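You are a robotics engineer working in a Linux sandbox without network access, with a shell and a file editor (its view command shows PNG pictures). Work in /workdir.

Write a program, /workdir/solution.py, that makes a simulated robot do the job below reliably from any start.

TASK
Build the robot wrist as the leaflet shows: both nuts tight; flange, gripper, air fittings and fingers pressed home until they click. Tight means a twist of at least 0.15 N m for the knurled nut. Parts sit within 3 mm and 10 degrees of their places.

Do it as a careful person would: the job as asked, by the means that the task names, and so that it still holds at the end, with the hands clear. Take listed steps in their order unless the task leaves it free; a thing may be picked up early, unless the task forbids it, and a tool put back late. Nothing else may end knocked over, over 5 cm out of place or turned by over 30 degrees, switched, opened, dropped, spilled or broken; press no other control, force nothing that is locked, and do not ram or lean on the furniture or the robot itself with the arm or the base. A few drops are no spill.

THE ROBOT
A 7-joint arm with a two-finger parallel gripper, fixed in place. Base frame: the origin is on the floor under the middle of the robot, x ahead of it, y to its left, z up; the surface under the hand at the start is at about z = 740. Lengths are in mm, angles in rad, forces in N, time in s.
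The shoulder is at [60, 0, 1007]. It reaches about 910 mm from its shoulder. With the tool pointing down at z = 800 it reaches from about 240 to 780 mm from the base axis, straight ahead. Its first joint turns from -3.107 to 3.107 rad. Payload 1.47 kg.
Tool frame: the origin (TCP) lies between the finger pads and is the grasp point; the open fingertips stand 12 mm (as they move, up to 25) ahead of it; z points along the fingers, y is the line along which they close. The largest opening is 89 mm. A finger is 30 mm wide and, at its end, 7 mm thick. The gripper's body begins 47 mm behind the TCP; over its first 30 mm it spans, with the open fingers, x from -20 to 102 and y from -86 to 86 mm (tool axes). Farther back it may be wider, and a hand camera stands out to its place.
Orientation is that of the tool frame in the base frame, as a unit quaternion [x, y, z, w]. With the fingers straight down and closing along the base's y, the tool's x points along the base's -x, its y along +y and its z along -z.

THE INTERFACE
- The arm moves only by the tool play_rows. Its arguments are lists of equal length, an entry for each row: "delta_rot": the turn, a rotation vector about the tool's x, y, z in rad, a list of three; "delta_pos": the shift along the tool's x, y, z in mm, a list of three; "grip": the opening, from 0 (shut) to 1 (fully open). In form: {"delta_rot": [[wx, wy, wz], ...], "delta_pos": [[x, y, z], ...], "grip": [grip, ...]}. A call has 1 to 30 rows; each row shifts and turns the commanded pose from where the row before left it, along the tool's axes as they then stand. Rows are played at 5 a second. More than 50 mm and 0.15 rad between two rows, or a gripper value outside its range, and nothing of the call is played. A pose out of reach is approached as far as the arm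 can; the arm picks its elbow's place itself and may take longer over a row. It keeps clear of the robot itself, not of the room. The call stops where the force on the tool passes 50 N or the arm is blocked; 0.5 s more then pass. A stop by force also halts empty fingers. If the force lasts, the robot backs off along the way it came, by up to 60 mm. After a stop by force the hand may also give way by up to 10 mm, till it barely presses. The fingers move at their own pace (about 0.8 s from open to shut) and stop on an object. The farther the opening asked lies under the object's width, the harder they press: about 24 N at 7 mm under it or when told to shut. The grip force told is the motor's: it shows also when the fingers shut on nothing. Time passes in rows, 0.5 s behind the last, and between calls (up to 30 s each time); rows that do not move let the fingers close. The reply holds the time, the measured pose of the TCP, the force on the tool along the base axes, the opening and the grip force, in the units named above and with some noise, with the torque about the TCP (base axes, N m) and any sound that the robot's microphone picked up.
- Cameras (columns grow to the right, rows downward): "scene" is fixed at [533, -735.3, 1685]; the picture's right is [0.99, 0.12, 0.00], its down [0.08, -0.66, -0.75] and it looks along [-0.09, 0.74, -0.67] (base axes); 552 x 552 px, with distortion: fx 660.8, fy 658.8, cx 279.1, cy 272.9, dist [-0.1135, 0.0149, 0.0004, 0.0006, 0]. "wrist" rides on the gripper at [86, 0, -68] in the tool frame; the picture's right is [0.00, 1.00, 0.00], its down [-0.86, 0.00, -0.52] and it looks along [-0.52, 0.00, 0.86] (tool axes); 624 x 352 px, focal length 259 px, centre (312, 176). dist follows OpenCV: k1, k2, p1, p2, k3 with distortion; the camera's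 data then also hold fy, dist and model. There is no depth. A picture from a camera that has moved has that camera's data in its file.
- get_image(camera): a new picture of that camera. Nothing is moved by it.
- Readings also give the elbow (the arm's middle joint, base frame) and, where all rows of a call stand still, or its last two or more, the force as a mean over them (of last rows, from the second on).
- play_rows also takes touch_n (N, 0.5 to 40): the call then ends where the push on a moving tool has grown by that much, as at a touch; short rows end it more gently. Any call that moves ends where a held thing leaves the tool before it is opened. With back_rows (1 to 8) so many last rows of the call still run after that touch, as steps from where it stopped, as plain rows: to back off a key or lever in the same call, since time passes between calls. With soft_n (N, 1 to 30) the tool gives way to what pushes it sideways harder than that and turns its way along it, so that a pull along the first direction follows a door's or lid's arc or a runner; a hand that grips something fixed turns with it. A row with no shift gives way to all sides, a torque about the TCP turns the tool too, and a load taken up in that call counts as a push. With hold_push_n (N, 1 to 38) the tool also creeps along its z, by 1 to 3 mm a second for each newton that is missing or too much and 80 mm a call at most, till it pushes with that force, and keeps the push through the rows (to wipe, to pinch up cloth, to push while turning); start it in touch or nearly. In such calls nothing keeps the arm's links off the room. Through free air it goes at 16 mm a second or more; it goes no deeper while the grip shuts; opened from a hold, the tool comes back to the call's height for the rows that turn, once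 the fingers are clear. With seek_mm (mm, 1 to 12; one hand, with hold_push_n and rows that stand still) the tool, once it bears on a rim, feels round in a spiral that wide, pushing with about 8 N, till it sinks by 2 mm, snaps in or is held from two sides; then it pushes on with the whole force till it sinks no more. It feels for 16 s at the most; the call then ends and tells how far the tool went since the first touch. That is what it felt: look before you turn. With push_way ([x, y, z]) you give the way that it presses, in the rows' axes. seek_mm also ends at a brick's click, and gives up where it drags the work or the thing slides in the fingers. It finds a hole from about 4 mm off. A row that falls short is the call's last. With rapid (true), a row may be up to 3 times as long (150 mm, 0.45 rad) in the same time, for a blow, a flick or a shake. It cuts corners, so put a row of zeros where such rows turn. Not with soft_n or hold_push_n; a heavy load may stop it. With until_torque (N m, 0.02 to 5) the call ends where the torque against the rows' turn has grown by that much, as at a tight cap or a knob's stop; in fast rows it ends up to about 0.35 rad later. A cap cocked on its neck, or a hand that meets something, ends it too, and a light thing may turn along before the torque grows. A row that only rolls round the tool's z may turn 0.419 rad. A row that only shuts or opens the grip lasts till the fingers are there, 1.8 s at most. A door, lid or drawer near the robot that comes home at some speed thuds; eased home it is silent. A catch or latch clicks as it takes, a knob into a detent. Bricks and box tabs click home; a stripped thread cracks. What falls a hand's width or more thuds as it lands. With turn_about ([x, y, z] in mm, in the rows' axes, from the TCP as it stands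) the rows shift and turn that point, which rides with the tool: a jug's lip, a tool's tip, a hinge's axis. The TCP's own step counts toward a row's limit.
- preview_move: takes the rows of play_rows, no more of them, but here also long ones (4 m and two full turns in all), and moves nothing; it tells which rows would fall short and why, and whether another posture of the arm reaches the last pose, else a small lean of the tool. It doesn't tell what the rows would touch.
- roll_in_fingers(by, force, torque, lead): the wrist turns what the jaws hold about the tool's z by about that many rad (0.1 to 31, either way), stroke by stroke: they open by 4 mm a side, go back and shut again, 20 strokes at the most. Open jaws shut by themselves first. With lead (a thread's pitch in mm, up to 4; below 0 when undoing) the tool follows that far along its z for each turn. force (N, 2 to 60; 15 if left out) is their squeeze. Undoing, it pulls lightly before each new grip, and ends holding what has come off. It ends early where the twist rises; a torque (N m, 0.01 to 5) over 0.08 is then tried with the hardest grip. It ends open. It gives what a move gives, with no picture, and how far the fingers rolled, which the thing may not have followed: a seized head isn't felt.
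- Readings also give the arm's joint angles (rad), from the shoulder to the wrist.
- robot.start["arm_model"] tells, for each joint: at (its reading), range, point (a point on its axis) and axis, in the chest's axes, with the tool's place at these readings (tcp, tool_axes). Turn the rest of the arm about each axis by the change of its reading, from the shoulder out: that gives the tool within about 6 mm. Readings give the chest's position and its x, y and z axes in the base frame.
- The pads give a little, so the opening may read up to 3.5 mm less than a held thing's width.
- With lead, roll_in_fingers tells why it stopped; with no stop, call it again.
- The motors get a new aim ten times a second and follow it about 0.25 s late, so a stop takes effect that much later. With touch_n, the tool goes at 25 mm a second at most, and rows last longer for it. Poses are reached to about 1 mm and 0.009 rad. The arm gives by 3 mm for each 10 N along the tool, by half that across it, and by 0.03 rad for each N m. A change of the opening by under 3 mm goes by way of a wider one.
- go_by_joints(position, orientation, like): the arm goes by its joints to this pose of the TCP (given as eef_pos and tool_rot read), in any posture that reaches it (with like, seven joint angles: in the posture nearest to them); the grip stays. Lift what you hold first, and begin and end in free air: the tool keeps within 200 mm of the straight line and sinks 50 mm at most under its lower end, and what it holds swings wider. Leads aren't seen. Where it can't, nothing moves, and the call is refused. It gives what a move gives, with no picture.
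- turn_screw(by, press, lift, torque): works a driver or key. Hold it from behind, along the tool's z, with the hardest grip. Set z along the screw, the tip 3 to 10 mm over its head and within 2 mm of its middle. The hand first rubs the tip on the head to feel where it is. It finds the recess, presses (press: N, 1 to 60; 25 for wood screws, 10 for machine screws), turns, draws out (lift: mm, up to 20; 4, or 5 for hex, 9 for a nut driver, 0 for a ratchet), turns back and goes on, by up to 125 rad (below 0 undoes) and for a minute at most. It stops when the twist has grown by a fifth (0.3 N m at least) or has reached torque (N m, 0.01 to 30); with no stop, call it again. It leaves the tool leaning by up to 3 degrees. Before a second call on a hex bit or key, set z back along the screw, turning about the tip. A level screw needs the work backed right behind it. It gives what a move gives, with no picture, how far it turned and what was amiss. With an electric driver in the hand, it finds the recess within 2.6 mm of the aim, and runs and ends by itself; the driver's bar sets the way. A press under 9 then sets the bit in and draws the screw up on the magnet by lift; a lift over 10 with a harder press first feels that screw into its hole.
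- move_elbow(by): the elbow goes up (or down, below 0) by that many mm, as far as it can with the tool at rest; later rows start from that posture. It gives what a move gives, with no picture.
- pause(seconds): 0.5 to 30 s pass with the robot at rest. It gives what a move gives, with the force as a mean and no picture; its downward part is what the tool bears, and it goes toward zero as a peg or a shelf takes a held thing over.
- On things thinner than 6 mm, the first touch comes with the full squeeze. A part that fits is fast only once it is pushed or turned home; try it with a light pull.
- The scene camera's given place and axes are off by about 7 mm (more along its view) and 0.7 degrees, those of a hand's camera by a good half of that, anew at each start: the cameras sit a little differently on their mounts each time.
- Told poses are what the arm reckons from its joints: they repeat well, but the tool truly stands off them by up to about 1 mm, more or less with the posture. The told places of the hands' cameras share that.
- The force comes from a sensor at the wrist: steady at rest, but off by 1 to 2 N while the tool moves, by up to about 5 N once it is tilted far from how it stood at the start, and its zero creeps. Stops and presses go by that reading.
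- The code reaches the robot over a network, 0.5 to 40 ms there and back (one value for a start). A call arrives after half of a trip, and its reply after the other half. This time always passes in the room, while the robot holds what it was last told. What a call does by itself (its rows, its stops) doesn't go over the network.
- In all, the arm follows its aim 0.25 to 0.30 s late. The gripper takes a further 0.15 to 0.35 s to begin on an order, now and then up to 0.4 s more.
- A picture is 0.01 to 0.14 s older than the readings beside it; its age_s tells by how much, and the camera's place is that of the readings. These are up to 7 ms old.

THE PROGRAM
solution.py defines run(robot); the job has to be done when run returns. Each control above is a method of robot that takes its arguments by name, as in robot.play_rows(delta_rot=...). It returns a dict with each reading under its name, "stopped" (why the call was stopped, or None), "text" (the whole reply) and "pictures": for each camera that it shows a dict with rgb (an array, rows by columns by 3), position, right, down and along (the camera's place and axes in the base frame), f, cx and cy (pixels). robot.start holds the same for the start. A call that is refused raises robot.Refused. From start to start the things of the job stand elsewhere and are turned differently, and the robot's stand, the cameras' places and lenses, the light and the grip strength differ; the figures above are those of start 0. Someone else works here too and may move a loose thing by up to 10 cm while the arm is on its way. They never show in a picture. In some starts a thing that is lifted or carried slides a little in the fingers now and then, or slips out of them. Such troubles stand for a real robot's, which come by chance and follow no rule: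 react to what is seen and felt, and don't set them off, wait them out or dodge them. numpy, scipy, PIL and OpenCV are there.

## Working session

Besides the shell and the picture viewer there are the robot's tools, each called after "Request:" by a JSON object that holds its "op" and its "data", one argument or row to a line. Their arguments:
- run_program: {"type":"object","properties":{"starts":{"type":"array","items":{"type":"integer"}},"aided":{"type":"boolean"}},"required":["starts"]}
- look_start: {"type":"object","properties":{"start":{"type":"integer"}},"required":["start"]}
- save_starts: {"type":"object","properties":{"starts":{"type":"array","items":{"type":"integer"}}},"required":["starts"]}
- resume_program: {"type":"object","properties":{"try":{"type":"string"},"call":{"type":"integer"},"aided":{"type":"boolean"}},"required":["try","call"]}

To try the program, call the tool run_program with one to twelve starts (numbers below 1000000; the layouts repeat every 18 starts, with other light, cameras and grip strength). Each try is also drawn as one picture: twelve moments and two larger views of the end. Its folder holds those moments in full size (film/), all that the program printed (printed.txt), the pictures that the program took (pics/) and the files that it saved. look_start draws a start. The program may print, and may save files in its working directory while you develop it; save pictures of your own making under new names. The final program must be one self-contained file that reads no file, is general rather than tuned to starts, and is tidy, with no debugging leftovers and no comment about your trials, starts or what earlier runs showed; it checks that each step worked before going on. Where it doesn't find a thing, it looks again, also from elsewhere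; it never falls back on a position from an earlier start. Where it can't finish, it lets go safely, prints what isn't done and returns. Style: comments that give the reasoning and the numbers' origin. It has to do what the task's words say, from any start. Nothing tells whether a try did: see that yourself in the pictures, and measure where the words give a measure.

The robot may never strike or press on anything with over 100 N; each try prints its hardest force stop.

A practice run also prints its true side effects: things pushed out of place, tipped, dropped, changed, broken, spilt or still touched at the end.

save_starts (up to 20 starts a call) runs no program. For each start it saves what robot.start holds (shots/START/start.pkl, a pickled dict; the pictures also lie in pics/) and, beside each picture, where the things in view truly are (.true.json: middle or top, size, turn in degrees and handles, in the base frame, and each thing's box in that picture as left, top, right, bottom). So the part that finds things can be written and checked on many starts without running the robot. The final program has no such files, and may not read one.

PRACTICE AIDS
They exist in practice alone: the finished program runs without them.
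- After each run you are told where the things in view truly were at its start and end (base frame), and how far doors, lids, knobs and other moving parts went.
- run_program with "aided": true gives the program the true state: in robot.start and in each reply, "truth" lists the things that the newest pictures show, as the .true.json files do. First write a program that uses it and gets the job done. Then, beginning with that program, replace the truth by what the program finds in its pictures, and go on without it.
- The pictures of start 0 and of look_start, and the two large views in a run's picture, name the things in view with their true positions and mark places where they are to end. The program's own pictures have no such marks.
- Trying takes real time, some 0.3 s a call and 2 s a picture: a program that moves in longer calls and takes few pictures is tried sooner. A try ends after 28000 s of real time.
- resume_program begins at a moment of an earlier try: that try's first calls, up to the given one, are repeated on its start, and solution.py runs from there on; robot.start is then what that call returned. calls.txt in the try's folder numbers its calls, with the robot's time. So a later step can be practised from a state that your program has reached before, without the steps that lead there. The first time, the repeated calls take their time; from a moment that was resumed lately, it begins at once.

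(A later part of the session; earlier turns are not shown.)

```bash
cd /workdir && cat src/40*.py
```

```text
# ------------------------------------------------------------------------------ seeing

class View:
    """A picture of the wrist camera, and the hand as it stood then."""

    def __init__(self, picture, arm, mount):
        self.rgb = np.asarray(picture["rgb"])
        self.focal = picture["f"]
        self.centre = np.array([picture["cx"], picture["cy"]], float)
        axes = np.array([picture["right"], picture["down"], picture["along"]], float).T
        self.told = turn(Rotation.from_matrix(axes).as_rotvec())
        self.told[:3, 3] = picture["position"]
        self.tool, self.opening = arm.tool.copy(), arm.opening
        self.remount(mount)
        # Brightness, greenness and warmth, all as logarithms so that shade changes little.
        # Bare metal can be as bright as the green table, so greenness counts threefold.
        r, g, b = cv2.split(np.log(cv2.GaussianBlur(self.rgb.astype(np.float32), (0, 0), 0.6) + 25))
        self.tones = cv2.merge([(r + g + b) / 3, 3 * (g - (r + b) / 2), r - b])

    def remount(self, mount):
        """Sets the camera's true pose from its shift and turn against the told one."""
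        self.camera = self.told @ pose(*mount[:3]) @ turn(mount[3:])
        self.to_camera = inv(self.camera)

    def project(self, points):
        p = apply(self.to_camera, points)
        return p[..., :2] / np.maximum(p[..., 2:], 1) * self.focal + self.centre

    def on_level(self, pixels, z):
        """The points at that height which the pixels show."""
        xy = (np.asarray(pixels, float) - self.centre) / self.focal
        rays = np.concatenate([xy, np.ones_like(xy[..., :1])], -1) @ self.camera[:3, :3].T
        eye = self.camera[:3, 3]
        return eye + rays * (z - eye[2]) / np.minimum(rays[..., 2:], -0.01)

    def paint(self, solids, grow=0):
        """A mask of the pixels that the convex solids cover."""
        mask = np.zeros(self.rgb.shape[:2], np.uint8)
        for solid in solids:
            hull = cv2.convexHull(np.clip(self.project(solid), -2000, 2000).astype(np.float32))
            cv2.fillConvexPoly(mask, np.round(hull * 16).astype(np.int32), 1, shift=4)
        return cv2.dilate(mask, np.ones((2 * grow + 1,) * 2, np.uint8)) if grow else mask

    def own_fingers(self):
        """The hand's fingers as solids: 7 mm thick at the end, wider toward their links."""
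        tip, gap = tip_length(self.opening), self.opening / 2
        section = [(gap, tip), (gap + 8, tip), (gap + 19, tip - 45), (gap, tip - 62)]
        links = [(gap, tip - 44), (gap + 45, tip - 50), (gap + 45, -60), (gap - 5, -60)]
        return [apply(self.tool, [(x, s * y, z) for x in (-15.5, 15.5) for y, z in piece])
                for s in SIDES for piece in (section, links)]

    def cover(self, solids=(), fingers=True):
        """A mask of what can't be seen: behind the solids and along the picture's border."""
        mask = self.paint(list(solids) + (self.own_fingers() if fingers else []), grow=3)
        mask[:3] = mask[-3:] = mask[:, :3] = mask[:, -3:] = 1
        return mask

    def normals(self, edges, T):
        """Where edge samples of a thing in pose T lie in the picture, and their normals."""
        at = self.project(apply(T, edges[:, :3]))
        way = self.project(apply(T, edges[:, :3] + 0.1 * edges[:, 3:])) - at
        way /= np.linalg.norm(way, axis=1, keepdims=True) + 1e-9
        return at, np.c_[way[:, 1], -way[:, 0]]

    def edges(self, kind, T):
        """The samples of a part's edges that this view can show."""
        if kind.outline is None:
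            return kind.rims
        solid = kind.solids[kind.outline]
        order = cv2.convexHull(self.project(apply(T, solid)).astype(np.float32), returnPoints=False)
        silhouette = along_loop(solid[order[:, 0]], max(1.5, np.ptp(solid[:, 0]) / 40))
        return np.vstack([kind.rims, silhouette])

    def nearest_edges(self, at, normals, reach):
        """Offset (px) and strength of the strongest step near each sample, along its normal."""
        steps = np.arange(-reach - 1, reach + 1.01, 0.5)
        across = at[:, None] + normals[:, None] * steps[:, None]
        sideways = np.c_[-normals[:, 1], normals[:, 0]][:, None]
        profile = sum(sample(self.tones, across + k * sideways) for k in (-1, 0, 1)) / 3
        slope = np.linalg.norm(profile[:, 2:] - profile[:, :-2], axis=2)
        steps = steps[1:-1]
        best = np.argmax((slope * np.exp(-0.5 * (steps / reach) ** 2))[:, 1:-1], 1) + 1
        a, b, c = (slope[np.arange(len(at)), best + k] for k in (-1, 0, 1))
        offset = steps[best] + 0.5 * np.clip(0.5 * (a - c) / np.minimum(a - 2 * b + c, -1e-6), -1, 1)
        # Grain alone gives slopes of up to about 0.03 a pixel; 0.1 is a plain edge.
        return offset, np.clip(b / 0.1, 0, 1) * (b > 0.03) * (np.abs(offset) < reach)

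    def edge_field(self, blur):
        """The structure tensor, scaled so that every clear edge counts the same."""
        tones = cv2.GaussianBlur(self.tones, (0, 0), blur)
        gx, gy = (cv2.Sobel(tones, cv2.CV_32F, *d, scale=1 / 8) for d in ((1, 0), (0, 1)))
        xx, xy, yy = (gx * gx).sum(2), (gx * gy).sum(2), (gy * gy).sum(2)
        return cv2.merge([xx, xy, yy]) / (xx + yy + (0.06 / blur) ** 2)[..., None]


def sample(image, pixels, how=cv2.INTER_CUBIC):
    pixels = np.asarray(pixels, np.float32)
    grid = pixels if pixels.ndim == 3 else pixels[None]
    values = cv2.remap(image, grid, None, how, borderMode=cv2.BORDER_REPLICATE)
    return values if pixels.ndim == 3 else values[0]


def search(view, kind, guess, radius, yaws, cover):
    """The pose near the guess whose edges best lie on edges of the picture."""
    depth = apply(view.to_camera, apply(guess, [0, 0, kind.height]))[2]
    step = max(1.8 * depth / view.focal, radius / 20)
    tensor = view.edge_field(max(1.0, 0.6 * step * view.focal / depth))
    tensor[cover > 0] = [0.15, 0, 0.15]  # what is hidden speaks neither for nor against
    ticks = np.arange(-np.ceil(radius / step), np.ceil(radius / step) + 1) * step
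    shifts = np.array([(x, y, 0) for x in ticks for y in ticks if np.hypot(x, y) <= radius + step])
    best = (-1.0, guess)
    for yaw in yaws:
        T = guess @ pose(yaw=yaw)
        edges = view.edges(kind, T)
        edges = edges[::1 + len(edges) // 130]
        nx, ny = view.normals(edges, T)[1].T
        pixels = view.project(apply(T, edges[:, :3]) + shifts[:, None])
        t = sample(tensor, pixels, cv2.INTER_LINEAR)
        scores = (t[..., 0] * nx * nx + 2 * t[..., 1] * nx * ny + t[..., 2] * ny * ny).mean(1)
        if scores.max() > best[0]:
            best = (scores.max(), shifted(T, *shifts[scores.argmax()]))
    return best[1]


def fit(views, covers, kind, place, spreads, reaches=(3, 2, 1.5, 1.5, 1.5)):
    """Fits a part's edges to the pictures, to a fraction of a pixel.

    place(x) gives the pose for the parameters x, which are expected near 0 within their
    spreads. Returns x and the share of the visible edge samples that lie on an edge.
    """
    spreads = np.array(spreads, float)
    x, share = np.zeros(len(spreads)), 0.0
    for reach in reaches:
        T, found, offsets = place(x), [], []
        for view, cover in zip(views, covers):
            edges = view.edges(kind, T)
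            at, normals = view.normals(edges, T)
            seen = sample(cover, at, cv2.INTER_NEAREST) == 0
            if seen.any():
                offset, weight = view.nearest_edges(at[seen], normals[seen], reach)
                goal = at[seen] + normals[seen] * offset[:, None]
                found.append((view, edges[seen, :3], goal, normals[seen] * weight[:, None]))
                offsets.append(np.where(weight > 0.4, np.abs(offset), 9))
        if sum(map(len, offsets)) < 12:
            return x, 0.0
        share = float(np.mean(np.concatenate(offsets) < 1.0))

        def misfit(x):
            T = place(x)
            return np.concatenate([((view.project(apply(T, points)) - goal) * normals).sum(1)
                                   for view, points, goal, normals in found])

        # Gauss-Newton in units of the spreads. Samples that caught a wrong edge are
        # weighted down (Cauchy); a pixel of misfit counts as much as one spread.
        now = misfit(x)
        slopes = np.array([misfit(x + 1e-3 * d) - now for d in np.diag(spreads)]).T / 1e-3
        change = np.zeros(len(x))
        for _ in range(8):
            weights = 1 / (1 + ((now + slopes @ change) / max(0.35, reach / 4)) ** 2)
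            change = -np.linalg.solve(slopes.T * weights @ slopes + np.eye(len(x)),
                                      slopes.T @ (weights * now) + x / spreads)
        x = x + change * spreads
    return x, share


def locate(view, kind, guess, radius, swing=0.0, hidden=(), rise=1e-3):
    """Finds an upright part within radius and swing of a guess; gives its pose and share.

    rise is how uncertain its height is. Only a large part's size in the picture tells that.
    """
    cover = view.cover(hidden)
    start = guess
    if radius > 0:
        size = np.abs(kind.rims[:, :2]).max()
        count = int(np.ceil(swing / min(12 * DEG, 2.0 / size))) if kind.turns else 0
        start = search(view, kind, guess, radius, np.linspace(-swing, swing, 2 * count + 1)
                       if count else [0.0], cover)
    spreads = np.array([3, 3, rise, 0.3 if kind.turns else 1e-4])
    x, share = fit([view], [cover], kind, lambda x: start @ pose(*x), spreads)
    return start @ pose(*x), share


def settle(views, kind, guess, load=()):
    """Refines a rough pose of a large thing in many pictures, trying half a turn as well.

    The load is what stands on it, posed in its axes. Gives the pose and its share.
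    """
    results = []
    for start in (guess, guess @ pose(yaw=np.pi)):
        hidden = [apply(start, solid) for solid in solids_of(load)]
        x, share = fit(views, [view.cover(hidden) for view in views], kind,
                       lambda x: start @ pose(x[0], x[1], 0, x[2]), (5, 5, 0.1), (5, 3, 2, 1.5))
        results.append((start @ pose(x[0], x[1], 0, x[2]), share))
    return max(results, key=lambda result: result[1])


def calibrate(close, far, guess):
    """The camera's true place on its mount, from pictures of the frame from all round.

    The task gives the mount's error as some 4 mm, more along the view, and 0.4 degrees.
    Returns the mount's six numbers and the share of edge samples that agree with them.
    """
    kind = KINDS["frame"]

    def alone(view, yaw):
        return max((locate(view, kind, guess @ pose(z=z, yaw=yaw), 24, 6 * DEG, rise=8)
                    for z in (-12, 0, 12)), key=lambda result: result[1])

    found = max(([alone(view, yaw) for view in close] for yaw in (0, np.pi)),
                key=lambda results: sum(share for _, share in results))
    # Each picture by itself misplaces the frame by the camera's shift, which turns with
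    # the hand. That gives a first value of the shift and of the frame's true place.
    rows = np.vstack([share ** 2 * np.c_[np.eye(3)[:, :2], -view.told[:3, :3], T[:3, 3] - [0, 0, TABLE]]
                      for view, (T, share) in zip(close, found)])
    first = np.linalg.lstsq(rows[:, :5], rows[:, 5], rcond=None)[0]
    frame = pose(*first[:2], TABLE, yaw_of(max(found, key=lambda result: result[1])[0]))
    mount, views = np.r_[first[2:], 0, 0, 0], close + far

    def place(x):
        for view in views:
            view.remount(mount + x[3:])
        return frame @ pose(x[0], x[1], 0, x[2])

    x, share = fit(views, [view.cover() for view in views], kind, place,
                   [5, 5, 0.1] + [4] * 3 + [0.4 * DEG] * 3, (5, 4, 3, 2, 1.5, 1.5))
    return mount + x[3:], share


def face_plug(views, motor):
    """The motor's pose, turned by quarters till its model's plug lies on the real one.

    The plug is cream, and on the other sides the green table shows in its place. If it
    is on none of the sides in view, it is on the hidden one.
    """
    plug = [(x, y, 12) for x in (-5, 0, 5) for y in (24, 26)]
    body = apply(motor, KINDS["stepper motor"].solids[0])
    covers = [view.cover() | view.paint([body], grow=1) for view in views]
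    sides, greens = [motor @ pose(yaw=k * np.pi / 2) for k in range(4)], []
    for T in sides:
        values = []
        for view, cover in zip(views, covers):
            at = view.project(apply(T, plug))
            values += list(sample(view.tones, at)[sample(cover, at, cv2.INTER_NEAREST) == 0, 1])
        greens.append(np.median(values) if len(values) > 2 else np.nan)
    log("   plug", np.array(greens))
    return sides[np.argmin(np.nan_to_num(greens, nan=0.65 * np.nanmax(greens + [0])))]
```

```bash
cd /workdir && cat src/50*.py src/60*.py
```

```text
# ------------------------------------------------------------------- surveying the table

BORDER = 30   # the scene camera's errors move the table's outline by up to this much
# The way in which a colour differs from the table's, in the plane of log(R/G), log(B/G).
HUES = {"grey": 45, "red": -3, "orange": -36, "yellow": -68, "blue": 115, "green": -150}


@dataclass
class Table:
    front: np.ndarray  # the middle of its front edge: x leads across it, y along it
    depth: float
    length: float


def find_table(picture):
    """The rectangle round the green in the scene camera's picture."""
    r, g, b = cv2.split(np.log(cv2.GaussianBlur(np.float32(picture["rgb"]), (0, 0), 1) + 12))
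    green = (g - (r + b) / 2 > 0.06) & (g > np.maximum(r, b)) & (g > 4)
    green = cv2.morphologyEx(green.astype(np.uint8), cv2.MORPH_OPEN, np.ones((7, 7)))
    if green.mean() < 0.03:
        raise Trouble("the table is not in sight")
    _, labels, stats, _ = cv2.connectedComponentsWithStats(green)
    areas = stats[1:, cv2.CC_STAT_AREA]
    pixels = np.argwhere(np.isin(labels, 1 + np.flatnonzero(areas > 0.1 * areas.max())))[:, ::-1]
    lens = np.array([[picture["f"], 0, picture["cx"]],
                     [0, picture.get("fy", picture["f"]), picture["cy"]], [0, 0, 1]])
    xy = cv2.undistortPoints(cv2.convexHull(np.float32(pixels)), lens,
                             np.array(picture.get("dist", [0] * 5), float))[:, 0]
    rays = np.c_[xy, np.ones(len(xy))] @ [picture["right"], picture["down"], picture["along"]]
    eye = np.array(picture["position"])
    points = eye + rays * (TABLE - eye[2]) / rays[:, 2:]
    middle, sides, angle = cv2.minAreaRect(np.float32(points[:, :2]))
    T = pose(*middle, TABLE, angle * DEG + (np.pi / 2 if sides[0] > sides[1] else 0))
    if apply(inv(T), SHOULDER)[0] > 0:
        T = T @ pose(yaw=np.pi)
    return Table(T @ pose(-min(sides) / 2), min(sides), max(sides))


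def off_table(view):
    """How each pixel's two hue values and brightness differ from the bare table's near it.

    The table is a pale but very even green. The second result marks where it is
    overexposed to white, like bare metal. None if there is too little table.
    """
    rgb = cv2.GaussianBlur(view.rgb.astype(np.float32), (0, 0), 0.7)
    r, g, b = cv2.split(np.log(rgb + 12))
    greenness, clipped, least = g - (r + b) / 2, rgb[..., 1] > 251, rgb.min(2)
    greenish = (greenness > 0.06) & (g > 4.3) & ~clipped
    if greenish.mean() < 0.003:
        return None
    # The table's green clips first; what it would have been follows from red and blue.
    pale = clipped & (rgb[..., 1] > np.maximum(rgb[..., 0], rgb[..., 2]) + 2)
    g = np.where(pale, np.maximum(g, (r + b) / 2 + np.median(greenness[greenish])), g)
    tones = cv2.merge([np.float32(tone) for tone in (r - g, b - g, (r + g + b) / 3)])
    tones -= np.median(tones[greenish], 0)
    bare = (np.abs(tones) < [0.05, 0.05, 0.35]).all(2)

    def near(image, mask, blur=15):
        blurred = [cv2.GaussianBlur(np.float32(i), (0, 0), blur) for i in (image * mask, mask)]
        return (blurred[0] + 0.02 * np.median(image[mask])) / (blurred[1] + 0.02)

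    glare = (least > 243) & (near(least, bare | (least > 243), 35) > 241)
    return cv2.merge([tone - near(tone, mask)
                      for tone, mask in zip(cv2.split(tones), (bare, bare, bare | glare))]), glare


def crop(image, corner, size):
    """A square cut from the image, filled up with zeros beyond its border."""
    return cv2.warpAffine(image, np.c_[np.eye(2), -corner], (size, size), flags=cv2.INTER_NEAREST)


@dataclass
class Layer:
    """One picture laid onto the table's surface."""
    eye: np.ndarray
    tones: np.ndarray   # against the bare table's
    filled: np.ndarray  # 0 for bare table, 1 for a thing
    open: np.ndarray    # 1 where the picture tells something that is not yet explained

    def evidence(self, colour):
        """For each cell: 1 for that colour, 0 for another or none, -1 for bare table."""
        a, b, light = cv2.split(self.tones)
        size, dark = np.hypot(a, b), np.clip((-0.45 - light) / 0.4, 0, 1)
        if colour in ("any", "black"):
            match = dark * (size < 0.25) if colour == "black" else 1.0
        else:
            off = np.abs(wrap(np.arctan2(b, a) - HUES[colour] * DEG)) / DEG
            match = ((size < 0.25) * (1 - 0.5 * dark) if colour == "grey"
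                     else np.clip((28 - off) / 16, 0, 1) * (size > 0.1))
        return np.float32((self.filled * match - (1 - self.filled)) * self.open)


class Chart:
    """Pictures from several places, laid onto the table's surface.

    In each layer a thing shows as the shadow that it would cast from the camera. It
    stands where these shadows overlap, and their lengths tell its height.
    """

    def __init__(self, views, table, grain=2.0):
        self.grain = grain  # mm to a cell
        self.axes = table.front @ pose(-BORDER, -table.length / 2 - BORDER)
        self.size = tuple(int((side + 2 * BORDER) / self.grain) for side in (table.depth, table.length))
        floor = self.place(np.dstack(np.meshgrid(*map(np.arange, self.size))))
        self.layers, votes = [], np.zeros(floor.shape[:2])
        inner = votes.copy()  # where glare can only be the table's
        inset = int(2.5 * BORDER / self.grain)
        inner[inset:-inset, inset:-inset] = 1
        for view in views:
            tones, glare = off_table(view) or (None, None)
            if tones is None:
                continue
            pixels = np.clip(view.project(floor), -10, 1000)
            tones = sample(tones, pixels, cv2.INTER_LINEAR)
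            seen = sample(view.cover(), pixels, cv2.INTER_NEAREST) == 0
            glare = sample(np.uint8(glare), pixels, cv2.INTER_NEAREST) > 0
            # Bare metal differs from the table by 0.15 in hue. Where it mirrors the table
            # it is only darker, by some 0.25; soft shade reaches 0.1.
            hue, shade = np.hypot(tones[..., 0], tones[..., 1]), np.abs(tones[..., 2]) - 0.07
            filled = np.minimum(1, np.hypot(hue / 0.09, np.maximum(0, shade) / 0.18))
            votes += seen * np.where(glare, inner, np.sign(0.4 - filled))
            self.layers.append(Layer(view.camera[:3, 3], tones, filled, np.uint8(seen & ~glare)))
        bare = cv2.morphologyEx(np.uint8(votes > 0), cv2.MORPH_OPEN, np.ones((9, 9)))
        if not bare.any():
            raise Trouble("the table is not in sight")
        top = cv2.fillConvexPoly(0 * bare, cv2.convexHull(cv2.findNonZero(bare)), 1)
        self.top = cv2.erode(top, np.ones((7, 7)))
        for layer in self.layers:
            layer.open &= self.top

    def cell(self, points):
        return apply(inv(self.axes), points)[..., :2] / self.grain

    def place(self, cells):
        return self.axes[:3, 3] + np.asarray(cells, float) * self.grain @ self.axes[:3, :2].T

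    def lifted(self, layer, image, height):
        """An image of the layer as it would be had it been laid onto a plane so high."""
        scale = 1 - height / (layer.eye[2] - TABLE)
        lift = np.c_[scale * np.eye(2), (1 - scale) * self.cell(layer.eye)]
        return cv2.warpAffine(np.float32(image), lift, self.size)

    def taken(self, height=7.0):
        """Cells at that height that all pictures show filled by something not yet explained."""
        total, count, least = 0, 0, 1
        for layer in self.layers:
            filled = self.lifted(layer, layer.filled, height)
            seen = self.lifted(layer, layer.open, height) > 0.5
            total, count = total + filled * seen, count + seen
            least = np.minimum(least, filled + 1 - seen)
        return np.uint8((total > 0.5 * count) & (least > 0.2))

    def shadow(self, layer, solids, corner, size):
        eye, mask = layer.eye, np.zeros(size[::-1], np.uint8)
        for solid in solids:
            cast = eye + (solid - eye) * (TABLE - eye[2]) / np.minimum(solid[:, 2:] - eye[2], -30)
            hull = cv2.convexHull(np.float32(self.cell(cast) - corner))
            cv2.fillConvexPoly(mask, np.int32(np.round(hull * 16)), 1, shift=4)
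        return mask

    def account_for(self, solids, margin):
        """Takes what the solids hide out of the chart, and their shade within the margin."""
        solids = [np.vstack([solid, solid * [1, 1, 0] + [0, 0, TABLE]]) for solid in solids]
        ring = cv2.getStructuringElement(cv2.MORPH_ELLIPSE, (2 * int(margin / self.grain) + 1,) * 2)
        for layer in self.layers:
            layer.open &= 1 - cv2.dilate(self.shadow(layer, solids, 0, self.size), ring)

    def find_flat(self, colour, height, outline, yaws, around=None):
        """Where a large level face of that colour lies, with bare table around it if given.

        Gives the pose on the table, and the share of the face that the pictures bear out.
        """
        total = sum(self.lifted(layer, layer.evidence(colour), height) for layer in self.layers)
        count = sum(self.lifted(layer, layer.open, height) for layer in self.layers)
        evidence = total / np.maximum(count, 1)
        half = int(np.linalg.norm(outline if around is None else around, axis=1).max() / self.grain) + 1
        best = (-np.inf, None)
        for yaw in yaws:
            template = np.zeros((2 * half + 1,) * 2, np.float32)
            for polygon, value in ((around, -1), (outline, 1)):
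                if polygon is not None:
                    corners = polygon @ pose(yaw=yaw)[:2, :2].T / self.grain + half
                    cv2.fillConvexPoly(template, np.int32(np.round(corners * 16)), value, shift=4)
            gains = cv2.filter2D(evidence, -1, template, borderType=cv2.BORDER_CONSTANT)
            _, gain, _, at = cv2.minMaxLoc(gains / np.abs(template).sum())
            if gain > best[0]:
                best = (gain, self.axes @ pose(at[0] * self.grain, at[1] * self.grain, 0, yaw))
        return best[1], best[0]

    def find_large(self, name):
        """The frame, the holder or a plate, by the top of its first solid; None if it isn't there."""
        kind = KINDS[name]
        face = np.split(kind.solids[0], 2)[1]
        T, share = self.find_flat(kind.colour, kind.rests + face[0, 2], face[:, :2],
                                  np.arange(0, 180, 3) * DEG)
        log("   large", name, T, share)
        return Thing(name, T @ pose(z=kind.rests)) if share > 0.3 else None

    def find_leaflet(self):
        """The leaflet, by its foot: a long straight edge with bare table before it."""
        T, share = self.find_flat("any", 0, slab(40, 420, x=20), np.arange(-60, 60, 1.5) * DEG,
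                                  around=slab(44, 430, x=2))
        log("   leaflet", T, share)
        return Thing("leaflet", T) if share > 0.5 else None

    def match(self, name, fall, spot, radius):
        """Where near the spot such a thing, standing or fallen, explains the pictures best.

        Gives the evidence that it covers, how sure that is (0 to 1), and the thing. It is
        sure where three pictures or more show its shape filled and bare table round it.
        """
        kind = KINDS[name]
        stance = kind.lying(fall) if fall else pose()
        points = apply(stance, np.vstack(kind.solids))
        size = np.linalg.norm(points[:, :2], axis=1).max()
        slack, half = int(radius / self.grain) + 1, int((size + 1.3 * points[:, 2].max()) / self.grain) + 2
        middle = np.round(self.cell(spot))
        corner, span = middle - half - slack, 2 * (half + slack) + 1
        layers = [Layer(layer.eye, *(crop(i, corner, span) for i in (layer.tones, layer.filled, layer.open)))
                  for layer in self.layers]
        layers = [(layer, layer.evidence(kind.colour)) for layer in layers if layer.open.any()]
        repeats = 1 if fall else kind.turns
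        count = int(2 * np.pi * size / (2.5 * self.grain) / repeats) if repeats else 1
        best = (-np.inf, None)
        for yaw in np.arange(count) * 2 * np.pi / count / max(repeats, 1):
            thing = Thing(name, pose(*self.place(middle), yaw) @ stance)
            solids, gains = thing.solids(), np.zeros((2 * slack + 1,) * 2, np.float32)
            for layer, evidence in layers:
                mask = self.shadow(layer, solids, middle - half, (2 * half + 1,) * 2)
                gains += cv2.matchTemplate(evidence, np.float32(mask), cv2.TM_CCORR)
            _, gain, _, at = cv2.minMaxLoc(gains)
            if gain > best[0]:
                best = (gain, Thing(name, pose(*self.place(middle + at - slack), yaw) @ stance, fall))
        gain, thing = best
        area, whole, ring, clear = 0, [1], 1, 0
        for layer, _ in layers:
            mask = self.shadow(layer, thing.solids(), corner, (span, span))
            seen = (mask & layer.open).sum()
            if seen:
                around = cv2.dilate(mask, np.ones((11, 11))) > cv2.dilate(mask, np.ones((5, 5)))
                area, ring = area + seen, ring + around.sum()
                clear += ((1 - layer.filled) * layer.open)[around].sum()
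                whole.append(mask.sum())
        return gain, gain / max(area, 2.5 * np.median(whole)) * (0.4 + 0.6 * clear / ring), thing

    def find_small(self, names, before, refuted):
        """Explains what is left on the table by the named things, the thickest patch first.

        Gives the things that it found, and the best guesses at the patches left over.
        What stood there before comes first, and what a close look has refuted last.
        Only where nothing stood before can something have fallen.
        """
        trials, guesses = [], []
        for patch in range(len(names) + 20):
            depth = cv2.distanceTransform(self.taken(), cv2.DIST_L2, 5) * self.grain
            _, thickness, _, cell = cv2.minMaxLoc(depth)
            if thickness < 3:
                break
            spot, matches = self.place(cell), []
            known = [old.name for old in before if apart(old.pose, pose(*spot)) < 12]
            for name in sorted(set(names)):
                kind = KINDS[name]
                size = np.abs(np.vstack(kind.solids)[:, :2]).max()
                if 0.5 * thickness < size < 6 * thickness:
                    matches += [self.match(name, fall, spot, 8 + 0.8 * size)
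                                for fall in (None,) + (kind.falls if before and not known else ())]
            matches = [(gain * share, share, thing) for gain, share, thing in matches if share > 0.18]
            if matches:
                most, surety, thing = max(matches, key=lambda m: m[0])
                for worth, share, t in matches:
                    doubts = sum(old.name == t.name and apart(old.pose, t.pose) < 12 for old in refuted)
                    trust = (2 if t.name in known else 1) / (1 + 1.5 * doubts)
                    trials.append((trust * share * worth / most, patch, t))
                if surety > 0.4:
                    guesses.append((patch, thing))
                self.account_for(thing.solids(), 12 if thickness > 20 else 6)
            self.account_for([prism(disc(thickness, *spot[:2]), TABLE, TABLE + 7)], 4)
        names, found = list(names), {}
        for score, patch, thing in sorted(trials, key=lambda t: -t[0]):
            if thing.name in names and patch not in found and score > 0.1:
                thing.share = score  # dev
                found[patch] = thing
                names.remove(thing.name)
        return list(found.values()), [thing for patch, thing in guesses if patch not in found]


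# ----------------------------------------------------------------- choosing grips and ways

GAPE = 16.0     # how much wider than a part the fingers come down around it
LET_GO = 4.0    # and how much they open to leave it
SLIDE = 11.0    # a carried part may hang this much lower in the fingers than it was gripped
BERTH = 20.0    # what hand and load keep from other things on their way


def skin(solids):
    """Points on the solids' upper edges and sides: the hand comes from above."""
    points = [np.zeros((0, 3))]
    for solid in solids:
        low, high = np.split(solid, 2)
        levels = np.arange(1, 0, -20 / max(20, np.linalg.norm(high[0] - low[0])))
        points += [along_loop(low + (high - low) * k, 5)[:, :3] for k in levels] + [low]
    return np.vstack(points)


def hand_boxes(openings):
    """The hand at each of the openings, as boxes that are open toward the arm.

    A row is x from, x to, y from, y to (on both sides) and the box's front end. The sizes
    are the task's and those seen in pictures.
    """
    boxes = [(-20, 20, 0, 70, -47), (62, 104, 0, 24, -47), (-42, 42, 0, 45, -77),
             (20, 70, 0, 10, -80)]
    for opening in openings:
        tip, gap = tip_length(opening), opening / 2
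        boxes += [(-15, 15, gap, gap + 7.5, tip), (-15, 15, gap, gap + 10, tip - 7),
                  (-15, 15, gap, gap + 13, tip - 17), (-16, 16, gap, gap + 20, tip - 30),
                  (-20, 20, gap, 60 + 0.6 * gap, tip - 50)]
    return np.array(boxes)


def hand_points(openings):
    return np.array([(x, side * y, z) for x0, x1, y0, y1, z in hand_boxes(openings)
                     for x in np.linspace(x0, x1, 3) for y in np.linspace(y0, y1, 3)
                     for side in SIDES])


def clearance(tool, openings, points):
    """The hand's least distance to the points; below 0 if it meets them or the table."""
    x0, x1, y0, y1, z1 = hand_boxes(openings).T
    if tool[2, 3] + min((x * tool[2, 0] + z1 * tool[2, 2]).min() for x in (x0, x1)) < TABLE + 0.7:
        return -1.0
    p = apply(inv(tool), points)
    x, y, z = p[(np.hypot(p[:, 0], p[:, 1]) < 150) & (p[:, 2] < 60)].T[..., None]
    out = np.array([np.maximum(x0 - x, x - x1), np.maximum(y0 - abs(y), abs(y) - y1), z - z1])
    return (np.linalg.norm(np.maximum(out, 0), axis=0) + np.minimum(out.max(0), 0)).min(initial=50)


def grip_on(thing, yaw, lean):
    """The tool's pose in a standing part's axes.

    A leaning finger dips with one corner, so the part is then taken nearer to that corner.
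    """
    kind = thing.kind
    corner = np.clip(lean / (30 * DEG), -1, 1) * (0 if thing.name in PLATES else 9)
    dip = (15 - abs(corner)) * abs(np.sin(lean))
    tips = max(kind.tips, thing.ground + 1.5 - thing.pose[2, 3]) + dip
    return pointing_down(0, 0, tips, yaw, lean) @ pose(corner, 0, -tip_length(kind.width))


def awkwardness(tool, headroom, openings, points):
    """The cost of working in this pose and up to headroom over it; infinite if it can't be."""
    if abs(roll_of(tool)) > ROLL_LIMIT or min(spare_reach(shifted(tool, z=h))
                                              for h in (0, headroom)) < 3:
        return np.inf
    room = clearance(tool, openings, points)
    if room < 0.5:
        return np.inf
    return 40 / (1 + min(room, 20)) + 0.3 * roll_of(tool) ** 2


def short_of_seat(kind, grip):
    """How far over its seat a part is let go, so that the fingertips miss the seat's rim."""
    tips = apply(grip, [(x, 0, tip_length(kind.width)) for x in (-15, 15)])[:, 2].min()
    return max(0.0, kind.sunk + 1 - tips)


def best_landing(kind, grip, seat, points):
    """The cheapest of the tool poses that bring a held part to its seat, with its cost."""
    count, short = kind.turns or 24, short_of_seat(kind, grip)
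    tools = [seat @ pose(yaw=2 * np.pi * k / count) @ grip for k in range(count)]
    costs = [awkwardness(shifted(tool, z=short), kind.lead + SLIDE,
                         (kind.width, kind.width + LET_GO), points) for tool in tools]
    return min(costs), tools[int(np.argmin(costs))]


def best_grip(thing, seat, points):
    """The grip that leaves most room where the thing stands and at its seat.

    The hand leans only as far as the arm's reach makes it. None if there is no such grip.
    """
    kind = thing.kind
    yaws = kind.flats or np.arange(24) * np.pi / 12 + bearing_of(thing.pose) - yaw_of(thing.pose)
    best = (np.inf, None)
    for size in np.arange(0, 41, 4) * DEG:
        if best[0] < size / DEG:
            break
        for lean in {size, -size}:
            at_seat = None
            for yaw in yaws:
                grip = grip_on(thing, yaw, lean)
                cost = size / DEG + awkwardness(thing.pose @ grip, 30,
                                                (kind.width, kind.width + GAPE), points)
                if cost < best[0]:
                    if kind.turns or at_seat is None:
                        at_seat = best_landing(kind, grip, seat, points)[0]
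                    best = min(best, (cost + at_seat, grip), key=lambda pair: pair[0])
    return best[1]


def low_route(start, end, outline, points, table):
    """Poses from over the start to over the end, for the outline given in the tool's axes.

    The route bows round the things on the table where that saves climbing over them: a
    part that slips then falls a short way, onto bare table, and can be picked up again.
    """
    def cells(p):
        return tuple(np.moveaxis(np.clip(np.int32(p[..., :2] / 4 + 300), 0, 599), -1, 0))

    relief = np.full((600, 600), TABLE, np.float32)
    np.maximum.at(relief, cells(points), points[:, 2])
    relief = cv2.dilate(relief, cv2.getStructuringElement(cv2.MORPH_ELLIPSE, (int(BERTH / 2) + 1,) * 2))
    first, last = (np.r_[T[:2, 3], roll_of(T), lean_of(T)] for T in (start, end))
    way = last - first
    count = int(max(apart(start, end) / 18, np.abs(way[2:]).max() / 0.09)) + 2
    best = (np.inf, None)
    for bow in np.array([0, 0.1, -0.1, 0.2, -0.2, 0.3, -0.3, 0.45, -0.45]):
        tools = []
        for t in np.linspace(0, 1, count):
            x, y, roll, lean = first + t * way + bow * np.sin(np.pi * t) * np.array([-way[1], way[0], 0, 0])
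            tools.append(within_reach(pointing_down(x, y, TABLE + 80, bearing_of(pose(x, y)) - roll, lean)))
        places = np.array([T[:3, 3] for T in tools])
        if bow and apply(inv(table.front), places[count // 4:-count // 4])[:, 0].min() < 40:
            continue  # too near the table's edge
        swept = np.array([apply(at_height(T, 0), outline) for T in tools])
        heights = (relief[cells(swept)] + BERTH - swept[..., 2]).max(1)
        heights[[0, -1]] = np.maximum(heights[[0, -1]], [start[2, 3], end[2, 3]])
        # It climbs no more steeply than 3 in 2, and each 25 mm of height doubles a step's cost.
        steps = np.r_[0, np.maximum(np.linalg.norm(np.diff(places, axis=0), axis=1), 8)]
        along = np.cumsum(steps)
        heights = (heights - 1.5 * np.abs(along - along[:, None])).max(1)
        cost = steps @ (1 + (heights + swept[..., 2].min(1) - TABLE - BERTH) / 25)
        if cost < best[0]:
            best = (cost, [within_reach(at_height(T, z)) for T, z in zip(tools, heights)])
    return best[1]


def free_places(table):
    """Places on the table within easy reach, with x pointing away from the robot."""
    ahead = bearing_of(table.front @ pose(table.depth / 2))
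    places = [pose(*SHOULDER[:2], TABLE, ahead + a * DEG) @ pose(r)
              for a in range(-75, 76, 3) for r in range(380, 621, 30)]
    inside = apply(inv(table.front), [T[:3, 3] for T in places])
    return [T for T, (x, y, _) in zip(places, inside) if x > 60 and abs(y) < table.length / 2 - 80]
```

```bash
cd /workdir && cat src/70*.py
```

```text
# ----------------------------------------------------------------------------- the job

CAMERA = np.array([86.0, 0.0, -68.0])  # in the tool's axes, from the task
ATTEMPTS = 6
TOUCH = 4.0     # N; the force reading is off by up to 2 N while the tool moves
SEATED = 1.6    # mm over its seat; a part that is stuck at the mouth stands 5 or more over it
TIGHT = 0.19    # N m: the task's 0.15 and a margin; the pads slip on a nut at about 0.24


class Job:
    def __init__(self, robot):
        self.arm = Arm(robot)
        self.mount = np.zeros(6)
        self.table = self.frame = self.holder = self.rest = self.leaflet = None
        self.views, self.sweeps = [], 0   # the last survey's pictures; surveys begun
        self.charted = False              # whether what is known of the table can be trusted
        self.on_holder = dict(ON_HOLDER)
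        self.loose, self.strays = [], []  # parts still to be fitted; what else is in the way
        self.moved = []                   # those that the last survey found in a new place
        self.refuted = []                 # what a close look did not find
        self.built = []                   # fitted parts, posed in the frame's axes
        self.offered = False              # whether the next one may be at its seat already
        self.twist = 0.0                  # how far the play of its keys has let the flange turn
        self.held = self.grip = None      # the part in the hand, and the tool in its axes

    # -- what is where

    def look(self):
        picture = self.arm.robot.get_image(camera="wrist")["pictures"]["wrist"]
        return View(picture, self.arm, self.mount)

    def stack(self):
        return [Thing(part.name, self.frame.pose @ part.pose) for part in self.built]

    def others(self, but=None):
        things = [self.frame, self.holder, self.rest, self.leaflet] + self.stack()
        return [thing for thing in things + self.loose + self.strays if thing is not but]

    def obstacles(self, but=None):
        return skin(solids_of(self.others(but)))

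    def in_hand(self):
        return self.held and Thing(self.held.name, self.arm.tool @ inv(self.grip))

    # -- getting about

    def aloft(self, tool):
        """The pose raised till hand and load pass 18 mm over the wrist as it stands."""
        top = max([TABLE + ROD_TOP] + [solid[:, 2].max() for solid in solids_of(self.stack())])
        points = [(-15, 0, 25), (15, 0, 25), (104, 0, -47)]
        if self.held:
            points += list(apply(inv(self.grip), np.vstack(self.held.kind.solids)))
        return within_reach(shifted(tool, z=max(0, top + 18 - apply(tool, points)[:, 2].min())))

    def drawn_in(self, tool):
        """The pose drawn in so far that the hand can swing and roll before the leaflet."""
        points = skin(solids_of([self.leaflet]))
        high = points[points[:, 2] > tool[2, 3] - 60]
        limit = np.hypot(*(high[:, :2] - SHOULDER[:2]).T).min(initial=2000) - 110
        excess, b = max(0, np.hypot(*(tool[:2, 3] - SHOULDER[:2])) - limit), bearing_of(tool)
        return shifted(tool, -excess * np.cos(b), -excess * np.sin(b))

    def rise(self):
        aim, up = self.arm.aim, self.aloft(self.arm.aim)
        self.arm.move(within_reach(shifted(aim, z=min(50, up[2, 3] - aim[2, 3]))), up, self.drawn_in(up))

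    def travel(self, tool):
        """Up, over and down to the pose."""
        over = self.aloft(tool)
        self.rise()
        self.arm.swing(self.drawn_in(over))
        self.arm.move(over, within_reach(shifted(tool, z=min(40, over[2, 3] - tool[2, 3]))), tool)

    def glide(self, tool):
        """Low over the table to the pose, at the 0.1 m/s or so at which a dropped part stays near."""
        arm, outline = self.arm, hand_points([self.arm.opening, self.arm.grip])
        if self.held:
            outline = np.vstack([outline, apply(inv(self.grip), skin(self.held.kind.solids))])
        route = low_route(arm.aim, tool, outline, self.obstacles(), self.table)
        lifted = at_height(arm.aim, min(route[0][2, 3], arm.aim[2, 3] + 30))
        log("      route", len(route), np.array([T[2, 3] - TABLE for T in route]).round().astype(int)[::3])
        arm.move(within_reach(lifted), *route, tool, halts=0)

    def freed(self, tool):
        """The pose, raised till the open hand has room there."""
        points = self.obstacles()
        while clearance(within_reach(tool), [OPEN], points) < 12 and tool[2, 3] < 1050:
            tool = shifted(tool, z=10)
        return within_reach(tool)

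    def vantage(self, thing, like):
        """A pose, turned like the given one, with the camera almost straight over a thing."""
        lean = lean_of(like)
        points = np.vstack(thing.solids())
        tool = like.copy()
        tool[2, 3] = points[:, 2].max() + 38 + 15 * abs(np.sin(lean))
        eye = apply(tool, CAMERA)
        # Straight down is at the picture's upper edge, so the camera stands a little beyond.
        out = pose(yaw=yaw_of(like))[:2, 0]
        beyond = 14 + np.ptp(points[:, :2] @ out) / 2 - (eye[2] - points[:, 2].max()) * np.sin(lean)
        tool[:2, 3] += points[:, :2].mean(0) + out * beyond - eye[:2]
        return self.freed(tool)

    def look_round(self, spot, height):
        """Pictures of a spot from four sides, with the open hand so high over it."""
        self.arm.grip, views = OPEN, []
        for roll in np.radians([135, 45, -45, -135]) * np.copysign(1, roll_of(self.arm.aim)):
            tool = pointing_down(*spot[:2, 3], TABLE + height, bearing_of(spot) - roll)
            self.travel(self.freed(tool))
            views.append(self.look())
        return views

    # -- the survey

    def sweep(self):
        """Pictures along the table, by turns of its front and of its back, anew each time.

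        From 330 mm up the camera sees 450 mm across the table and 800 along it.
        """
        arm, front = self.arm, self.table.front
        self.rise()
        arm.grip = 0
        places = np.linspace(-1, 1, 11) * (self.table.length / 2 - 180) + (0, 40, -40)[self.sweeps % 3]
        if apply(inv(front), arm.aim[:3, 3])[1] > 0:
            places = places[::-1]
        self.sweeps += 1
        views = []
        for k, y in enumerate(places, self.sweeps):
            x, lean = ((270, 42), (180, 31))[k % 2]
            tool = pointing_down(0, 0, 0, yaw_of(front), lean * DEG)
            tool[:3, 3] = apply(front, [x, y, 330]) - apply(tool, CAMERA)
            arm.swing(self.aloft(tool))
            arm.move(arm.aim)
            views.append(self.look())
        return views

    def calibrate(self, views):
        chart = Chart(views, self.table)
        self.find_leaflet(chart)
        frame = chart.find_large("frame")
        if not frame:
            raise Trouble("the wrist frame is not in sight")
        mount, share = calibrate(self.look_round(frame.pose, ROD_TOP + 45), views, frame.pose)
        log("mount", mount[:3], mount[3:] / DEG, share)
        if share < 0.55:
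            raise Trouble("the pictures of the wrist frame don't agree")
        self.mount = mount

    def find_leaflet(self, chart):
        self.leaflet = chart.find_leaflet() or self.leaflet
        if self.leaflet:
            chart.account_for(self.leaflet.solids(), 16)
        elif self.sweeps < 3:
            raise Trouble("the leaflet, which the hand must miss, is not in sight")

    def find_base(self, chart, name, load):
        """The frame or the holder, with the load on it taken out of the chart."""
        thing = chart.find_large(name)
        if thing:
            thing.pose, share = settle(self.views, thing.kind, thing.pose, load)
            log("   settled", thing.pose, share)
        if not thing or share < 0.4:
            raise Trouble(f"the {name} is not in sight")
        chart.account_for(thing.solids() + [apply(thing.pose, s) for s in solids_of(load)], 12)
        return thing

    def find_plates(self, chart, names):
        """The plates lie side by side on a rest, 81 mm apart, unless one has been moved."""
        plates = [plate for plate in map(chart.find_large, names) if plate]
        if len(plates) == 2 and abs(apart(plates[0].pose, plates[1].pose) - 81) < 8:
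            a, b = (plate.pose[:2, 3] for plate in plates)
            self.rest = Thing("plate rest", pose(*(a + b) / 2, TABLE, np.arctan2(*(a - b)[::-1]) + np.pi / 2))
        for plate in plates:
            if self.rest and apart(plate.pose, self.rest.pose) > 70:
                plate.pose[2, 3] = TABLE
        chart.account_for(solids_of(plates + [self.rest]), 12)
        return plates

    def survey(self):
        """Finds everything on the table anew."""
        if not self.table:
            self.table = find_table(self.arm.robot.get_image(camera="scene")["pictures"]["scene"])
        self.views = self.sweep()
        if not self.mount.any():
            self.calibrate(self.views)
        self.take_stock()

    def take_stock(self):
        chart = Chart(self.views, self.table)
        self.find_leaflet(chart)
        self.frame = self.find_base(chart, "frame", self.built)
        waiting = [Thing(*item) for item in self.on_holder.items()]
        self.holder = self.find_base(chart, "holder", waiting)
        names = [step[0] for step in STEPS[len(self.built):] if step[0] not in self.on_holder]
        plates = self.find_plates(chart, [name for name in PLATES if name in names])
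        before = [thing for thing in self.loose if not thing.fall and thing not in self.moved]
        small, self.strays = chart.find_small([name for name in names if name not in PLATES],
                                              before, self.refuted)
        self.moved = [new for new in small if before and not any(
            old.name == new.name and apart(old.pose, new.pose) < 8 for old in before)]
        self.loose = plates + small + [Thing(t.name, self.holder.pose @ t.pose) for t in waiting]
        self.charted = True
        log_stock(self, chart)

    # -- picking

    def inspect(self, thing, like, first):
        """Finds the thing's exact pose in a close picture."""
        kind, motor = thing.kind, thing.name == "stepper motor"
        self.arm.grip = OPEN
        tool = self.vantage(thing, like)
        self.travel(tool)
        view = self.look()
        # The survey tells how the long things lie; a key's turn shows only from near.
        known = thing.name in PLATES or thing.name in self.on_holder or not first
        swing = 8 * DEG if known else np.pi / 4 if motor else np.pi / 2
        found, share = locate(view, kind, thing.pose, 9, swing)
        log("   seen", inv(thing.pose) @ found, share)
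        show(view, kind, found)
        if share < 0.5:
            self.refuted.append(thing)
            raise Trouble("it is not where it was")
        if motor and not known:
            views = [view]
            for side in SIDES:
                self.glide(self.freed(tool @ pose(10, 40 * side)))
                views.append(self.look())
            found = face_plug(views, found)
        thing.pose = found

    def pick(self, thing, seat, turn_known=False):
        points = self.obstacles(but=thing)
        grip = best_grip(thing, seat, points)
        like = thing.pose @ (grip_on(thing, bearing_of(thing.pose) - yaw_of(thing.pose), 0)
                             if grip is None else grip)
        # Looked at with the hand turned as for the grip, the camera's errors are the same
        # here and at the seat, and cancel.
        for first in (not turn_known, False):
            self.inspect(thing, like, first)
            grip = best_grip(thing, seat, points)
            if grip is None:
                raise Trouble("there is no room to grip it")
            turned, like = rotvec_of(inv(like) @ thing.pose @ grip), thing.pose @ grip
            if np.linalg.norm(turned) < 35 * DEG:
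                break
        log("   grip: lean", lean_of(like) / DEG, "roll", roll_of(like) / DEG, "room", clearance(like, (thing.kind.width, thing.kind.width + GAPE), points))
        self.take(thing, like, thing.kind.width, bool(thing.kind.flats))
        self.on_holder.pop(thing.name, None)

    def come_down(self, tool, thing, opening):
        """Brings the open fingers down around a part."""
        arm = self.arm
        arm.grip = opening
        tips = apply(tool, hand_points([opening]))[:, 2].min()
        self.glide(within_reach(shifted(tool, z=np.vstack(thing.solids())[:, 2].max() + 8 - tips)))
        if arm.feel(TOUCH, (tool, 3)) and arm.missed(tool) > 1.5:
            raise Trouble("the fingers met something on their way down")

    def take(self, thing, tool, width, squared):
        """Grips the thing. The pads centre it, and square it if it has flats or lies."""
        arm = self.arm
        self.come_down(tool, thing, width + GAPE)
        arm.fingers(0)
        log("   gripped", arm.opening, arm.reply["grasp_force"], arm.force, inv(tool) @ arm.tool)
        # The pads give by up to 3.5 mm.
        if not max(0.6, width - 3.5) < arm.opening < width + 2:
            raise Trouble(f"the fingers shut to {arm.opening} mm")
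        part = inv(arm.tool) @ thing.pose
        if squared and not thing.fall:
            part = part @ pose(yaw=wrap(yaw_of(inv(part)), np.pi))
        part[1, 3] = 0
        self.held, self.grip = thing, inv(part)
        self.loose = [other for other in self.loose if other is not thing]

    def holding(self):
        """Shut on nothing, the fingers read 0."""
        return self.held is not None and self.arm.opening > 0.6

    def release(self, by=LET_GO):
        self.held = None
        self.arm.fingers(self.arm.opening + by)

    # -- fitting

    def refind_frame(self, view):
        """The frame stands loose, so it is measured anew before each part goes in."""
        frame, hidden = self.frame, solids_of([self.in_hand()] + self.stack())
        found, share = locate(view, frame.kind, frame.pose, 0, hidden=hidden)
        if share < 0.6:
            found, share = locate(view, frame.kind, frame.pose, 10, 6 * DEG, hidden)
        log("   frame", inv(frame.pose) @ found, share)
        if share < 0.5:
            raise Trouble("the wrist frame is not where it was")
        frame.pose = found

    def put(self, place):
        """Brings the held part to its place and leaves it there. True if it was felt to sit."""
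        arm, kind = self.arm, self.held.kind
        cost, tool = best_landing(kind, self.grip, self.frame.pose @ place, self.obstacles())
        log("   landing", cost, roll_of(tool) / DEG)
        goal = inv(self.frame.pose) @ tool @ inv(self.grip)
        # The hand stops short, so that the camera sees the frame past what it holds.
        aside = pose(yaw=yaw_of(tool))[:2, :2] @ [-45, 65 if self.held.name in PLATES else 0]
        self.glide(self.aloft(shifted(tool, *aside)))
        self.refind_frame(self.look())
        self.offered, latched = True, arm.latched
        height = self.insert(self.frame.pose @ goal, kind.lead, short_of_seat(kind, self.grip))
        # Much more than 14 N would push the part up between the pads.
        if arm.latched < latched + kind.clicks:
            self.push(14)
        self.release()
        return arm.latched > latched if kind.clicks else abs(height) < SEATED

    def over(self, seat):
        """How high the held part is over a seat, if it has not slid in the fingers."""
        if not self.holding():
            raise Trouble("it has slipped out of the fingers")
        return self.in_hand().pose[2, 3] - seat[2, 3]

    def lower(self, seat, lead, short=0.0):
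        """Lowers the part till it touches, slowly at the mouth and at the seat."""
        tool = seat @ self.grip
        now = self.arm.aim[2, 3] - tool[2, 3]
        legs = [(lead - 3, 1.2), (SLIDE, 4), (short or -3, 1.2)]
        self.arm.feel(TOUCH, *[(shifted(tool, z=z), step) for z, step in legs
                               if min(now, lead + SLIDE) > z >= (short or -3)])
        log("   touch", self.in_hand().pose[:3, 3] - seat[:3, 3], self.arm.force)
        return self.over(seat)

    def push(self, force, **options):
        down = -self.arm.aim[2, :3]
        self.arm.play([self.arm.aim] * 5, hold_push_n=force, push_way=down.tolist(), **options)
        log("   push", force, options, self.arm.force, extra(self.arm.reply))

    def insert(self, seat, lead, short=0.0):
        """Feels the held part in at the mouth of its seat and on down; gives its height then.

        A part may have slid down in the fingers, so one that stops high may yet be home.
        It is in for sure once it clicks or is well below the mouth.
        """
        arm, kind = self.arm, self.held.kind
        latched = arm.latched
        # If it won't go in, it is tried again turned by what moves its key by 0.5 mm.
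        for shift in (0, 0.5, -0.5) if kind.turns else (0, 0):
            aim = seat @ pose(yaw=shift / kind.key)
            above = within_reach(shifted(aim @ self.grip, z=lead + SLIDE))
            level = max(arm.aim[2, 3], above[2, 3])
            arm.move(*(within_reach(at_height(T, level)) for T in (arm.aim, above)), above, step=20)
            height = self.lower(aim, lead, short)
            while height > short + SEATED and arm.latched == latched:
                self.push(8, seek_mm=2.5)
                part, before, height = self.in_hand().pose, height, self.over(seat)
                log("      now", part[:3, 3] - seat[:3, 3])
                if height > before - 1.5 or apart(part, seat) > 3:
                    break
                if height > short + SEATED and arm.latched == latched:
                    height = self.lower(at_height(part, seat[2, 3]), lead, short)
            if arm.latched > latched or height < lead - 3 and apart(self.in_hand().pose, seat) < 3:
                return height
        raise Trouble(f"it stops {height:.0f} mm over its seat")

    def looks_fitted(self, part):
        """Whether a picture from above shows the part, posed in the frame's axes, in place."""
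        arm, thing = self.arm, Thing(part.name, self.frame.pose @ part.pose)
        self.built.append(part)
        try:
            arm.move(self.aloft(arm.aim))
            arm.grip = OPEN
            arm.move(self.aloft(self.vantage(thing, arm.aim)))
            view = self.look()
            self.refind_frame(view)
        finally:
            self.built.pop()
        found, share = locate(view, part.kind, self.frame.pose @ part.pose, 2, 8 * DEG)
        off = inv(self.frame.pose @ part.pose) @ found
        log("   fitted", off, share, "latched", arm.latched)
        show(view, part.kind, found)
        if part.name in ("tool flange", "gripper body") and share > 0.5:
            part.pose = part.pose @ pose(yaw=yaw_of(off))
        return share > 0.4 and apart(off, pose()) < 3

    def press(self, part):
        """Presses on the part with the fingertips; gives how high over its seat it stands."""
        arm, kind = self.arm, part.kind
        seat, opening = self.frame.pose @ part.pose, min(14, 0.55 * kind.width) * kind.pierced
        points = self.obstacles()
        tools = [seat @ pointing_down(0, 0, kind.height + tip_length(opening), yaw)
                 for yaw in (ALONG if kind.turns else np.arange(12) * np.pi / 6)]
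        tool = min(tools, key=lambda T: (awkwardness(T, 20, [opening], points), abs(roll_of(T))))
        arm.move(self.aloft(arm.aim))
        arm.grip = opening
        self.travel(shifted(tool, z=min(kind.lead, 25) + 6))
        clicks = sum(other.kind.clicks for other in self.built + [part])
        if arm.feel(TOUCH, (shifted(tool, z=-4), 1.5)):
            for force in (12, 25):
                if arm.latched < clicks or force < 20 and arm.tool[2, 3] > tool[2, 3] + SEATED:
                    self.push(force)
        log("   pressed", arm.tool[:3, 3] - tool[:3, 3], arm.latched)
        height = arm.tool[2, 3] - tool[2, 3]
        arm.move(shifted(arm.aim, z=12))
        return max(height, SEATED) if arm.latched < clicks and height > -SEATED else height

    def tighten(self):
        """Screws the last nut down till the twist rises, and feels that it is on the plate."""
        arm, nut = self.arm, self.built.pop()
        try:
            for _ in range(3):
                thing = Thing(nut.name, self.frame.pose @ nut.pose)
                grip = pointing_down(0, 0, 3 + tip_length(nut.kind.width), 0)
                self.come_down(best_landing(nut.kind, grip, thing.pose, self.obstacles())[1],
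                               thing, nut.kind.width + 8)
                tight = self.roll()
                nut.pose[2, 3] = 96
                height = self.press(nut)
                if tight and abs(height) < 1:
                    return
                nut.pose[2, 3] += np.clip(height, 0, THREAD)
            raise Trouble("it doesn't come tight on the plate")
        finally:
            self.built.append(nut)

    def roll(self):
        """Turns the nut between the fingers. True once it resists with the twist asked for."""
        arm, axis = self.arm, self.arm.aim.copy()
        # Six turns take three calls.
        for _ in range(4):
            stopped = arm.call("roll_in_fingers", by=31, force=15, torque=TIGHT, lead=1.0) or ""
            arm.grip = arm.opening
            log("   roll", arm.reply["t"], arm.tool[:3, 3] - axis[:3, 3], arm.opening, extra(arm.reply))
            slipped = re.search(r"at about ([\d.]+) N m", stopped)
            if "torque asked" in stopped or slipped and float(slipped[1]) > 0.17:
                return True
            arm.move(pointing_down(*axis[:2, 3], arm.aim[2, 3], yaw_of(arm.aim)))
        return False

    # -- one step after the other

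    def find(self, name):
        """A loose part of that name, standing upright."""
        thing = next((thing for thing in self.loose if thing.name == name), None)
        if not thing:
            raise Trouble("it is not in sight")
        return thing

    def add(self, name, x, y, z):
        """Fits a part, or finishes fitting one that was left at its seat."""
        part = Thing(name, pose(yaw=self.twist) @ pose(x, y, z))
        if not self.charted:
            self.survey()
        thing = None if self.offered else self.find(name)
        for _ in range(3):
            if thing:
                self.pick(thing, self.frame.pose @ part.pose, self.offered)
                felt = self.put(part.pose)
                if self.looks_fitted(part) and felt:
                    break
            height, seat = self.press(part), self.frame.pose @ part.pose
            if abs(height) < SEATED:
                break
            self.offered = height > 0
            thing = (Thing(name, shifted(seat, z=height), ground=seat[2, 3] + part.kind.sunk)
                     if self.offered else self.find(name))
        else:
            raise Trouble("it doesn't go home")
        self.offered = False
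        self.built.append(part)
        if name in ("tool flange", "gripper body"):
            self.twist = yaw_of(part.pose)

    def let_go(self):
        """Puts what the hand still holds back where it came from, and opens the fingers."""
        thing = self.held
        if self.holding():
            self.offered = apart(thing.pose, self.frame.pose) < 60
            self.glide(shifted(thing.pose @ self.grip, z=30))
            self.insert(thing.pose, 14)
            self.loose.append(thing)
            if thing.pose[2, 3] == TABLE + thing.kind.rests and thing.name in ON_HOLDER:
                self.on_holder[thing.name] = ON_HOLDER[thing.name]
        self.release(8)

    def persist(self, name, action, *arguments):
        """Does something; if that goes wrong, lets go, looks round and tries again."""
        for attempt in range(ATTEMPTS):
            try:
                if attempt:
                    self.let_go()
                return action(*arguments)
            except Trouble as why:
                print(f"{name}: {why}")
                log("TROUBLE", name, why, self.arm.tool, self.arm.reply["t"])
                self.charted = False
        raise Trouble(f"the {name} could not be fitted")

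    def step(self, name, *place):
        self.persist(name, self.add, name, *place)
        if name == "knurled nut":
            if SKIP_NUTS: return  # dev
            self.persist(name, self.tighten)
```

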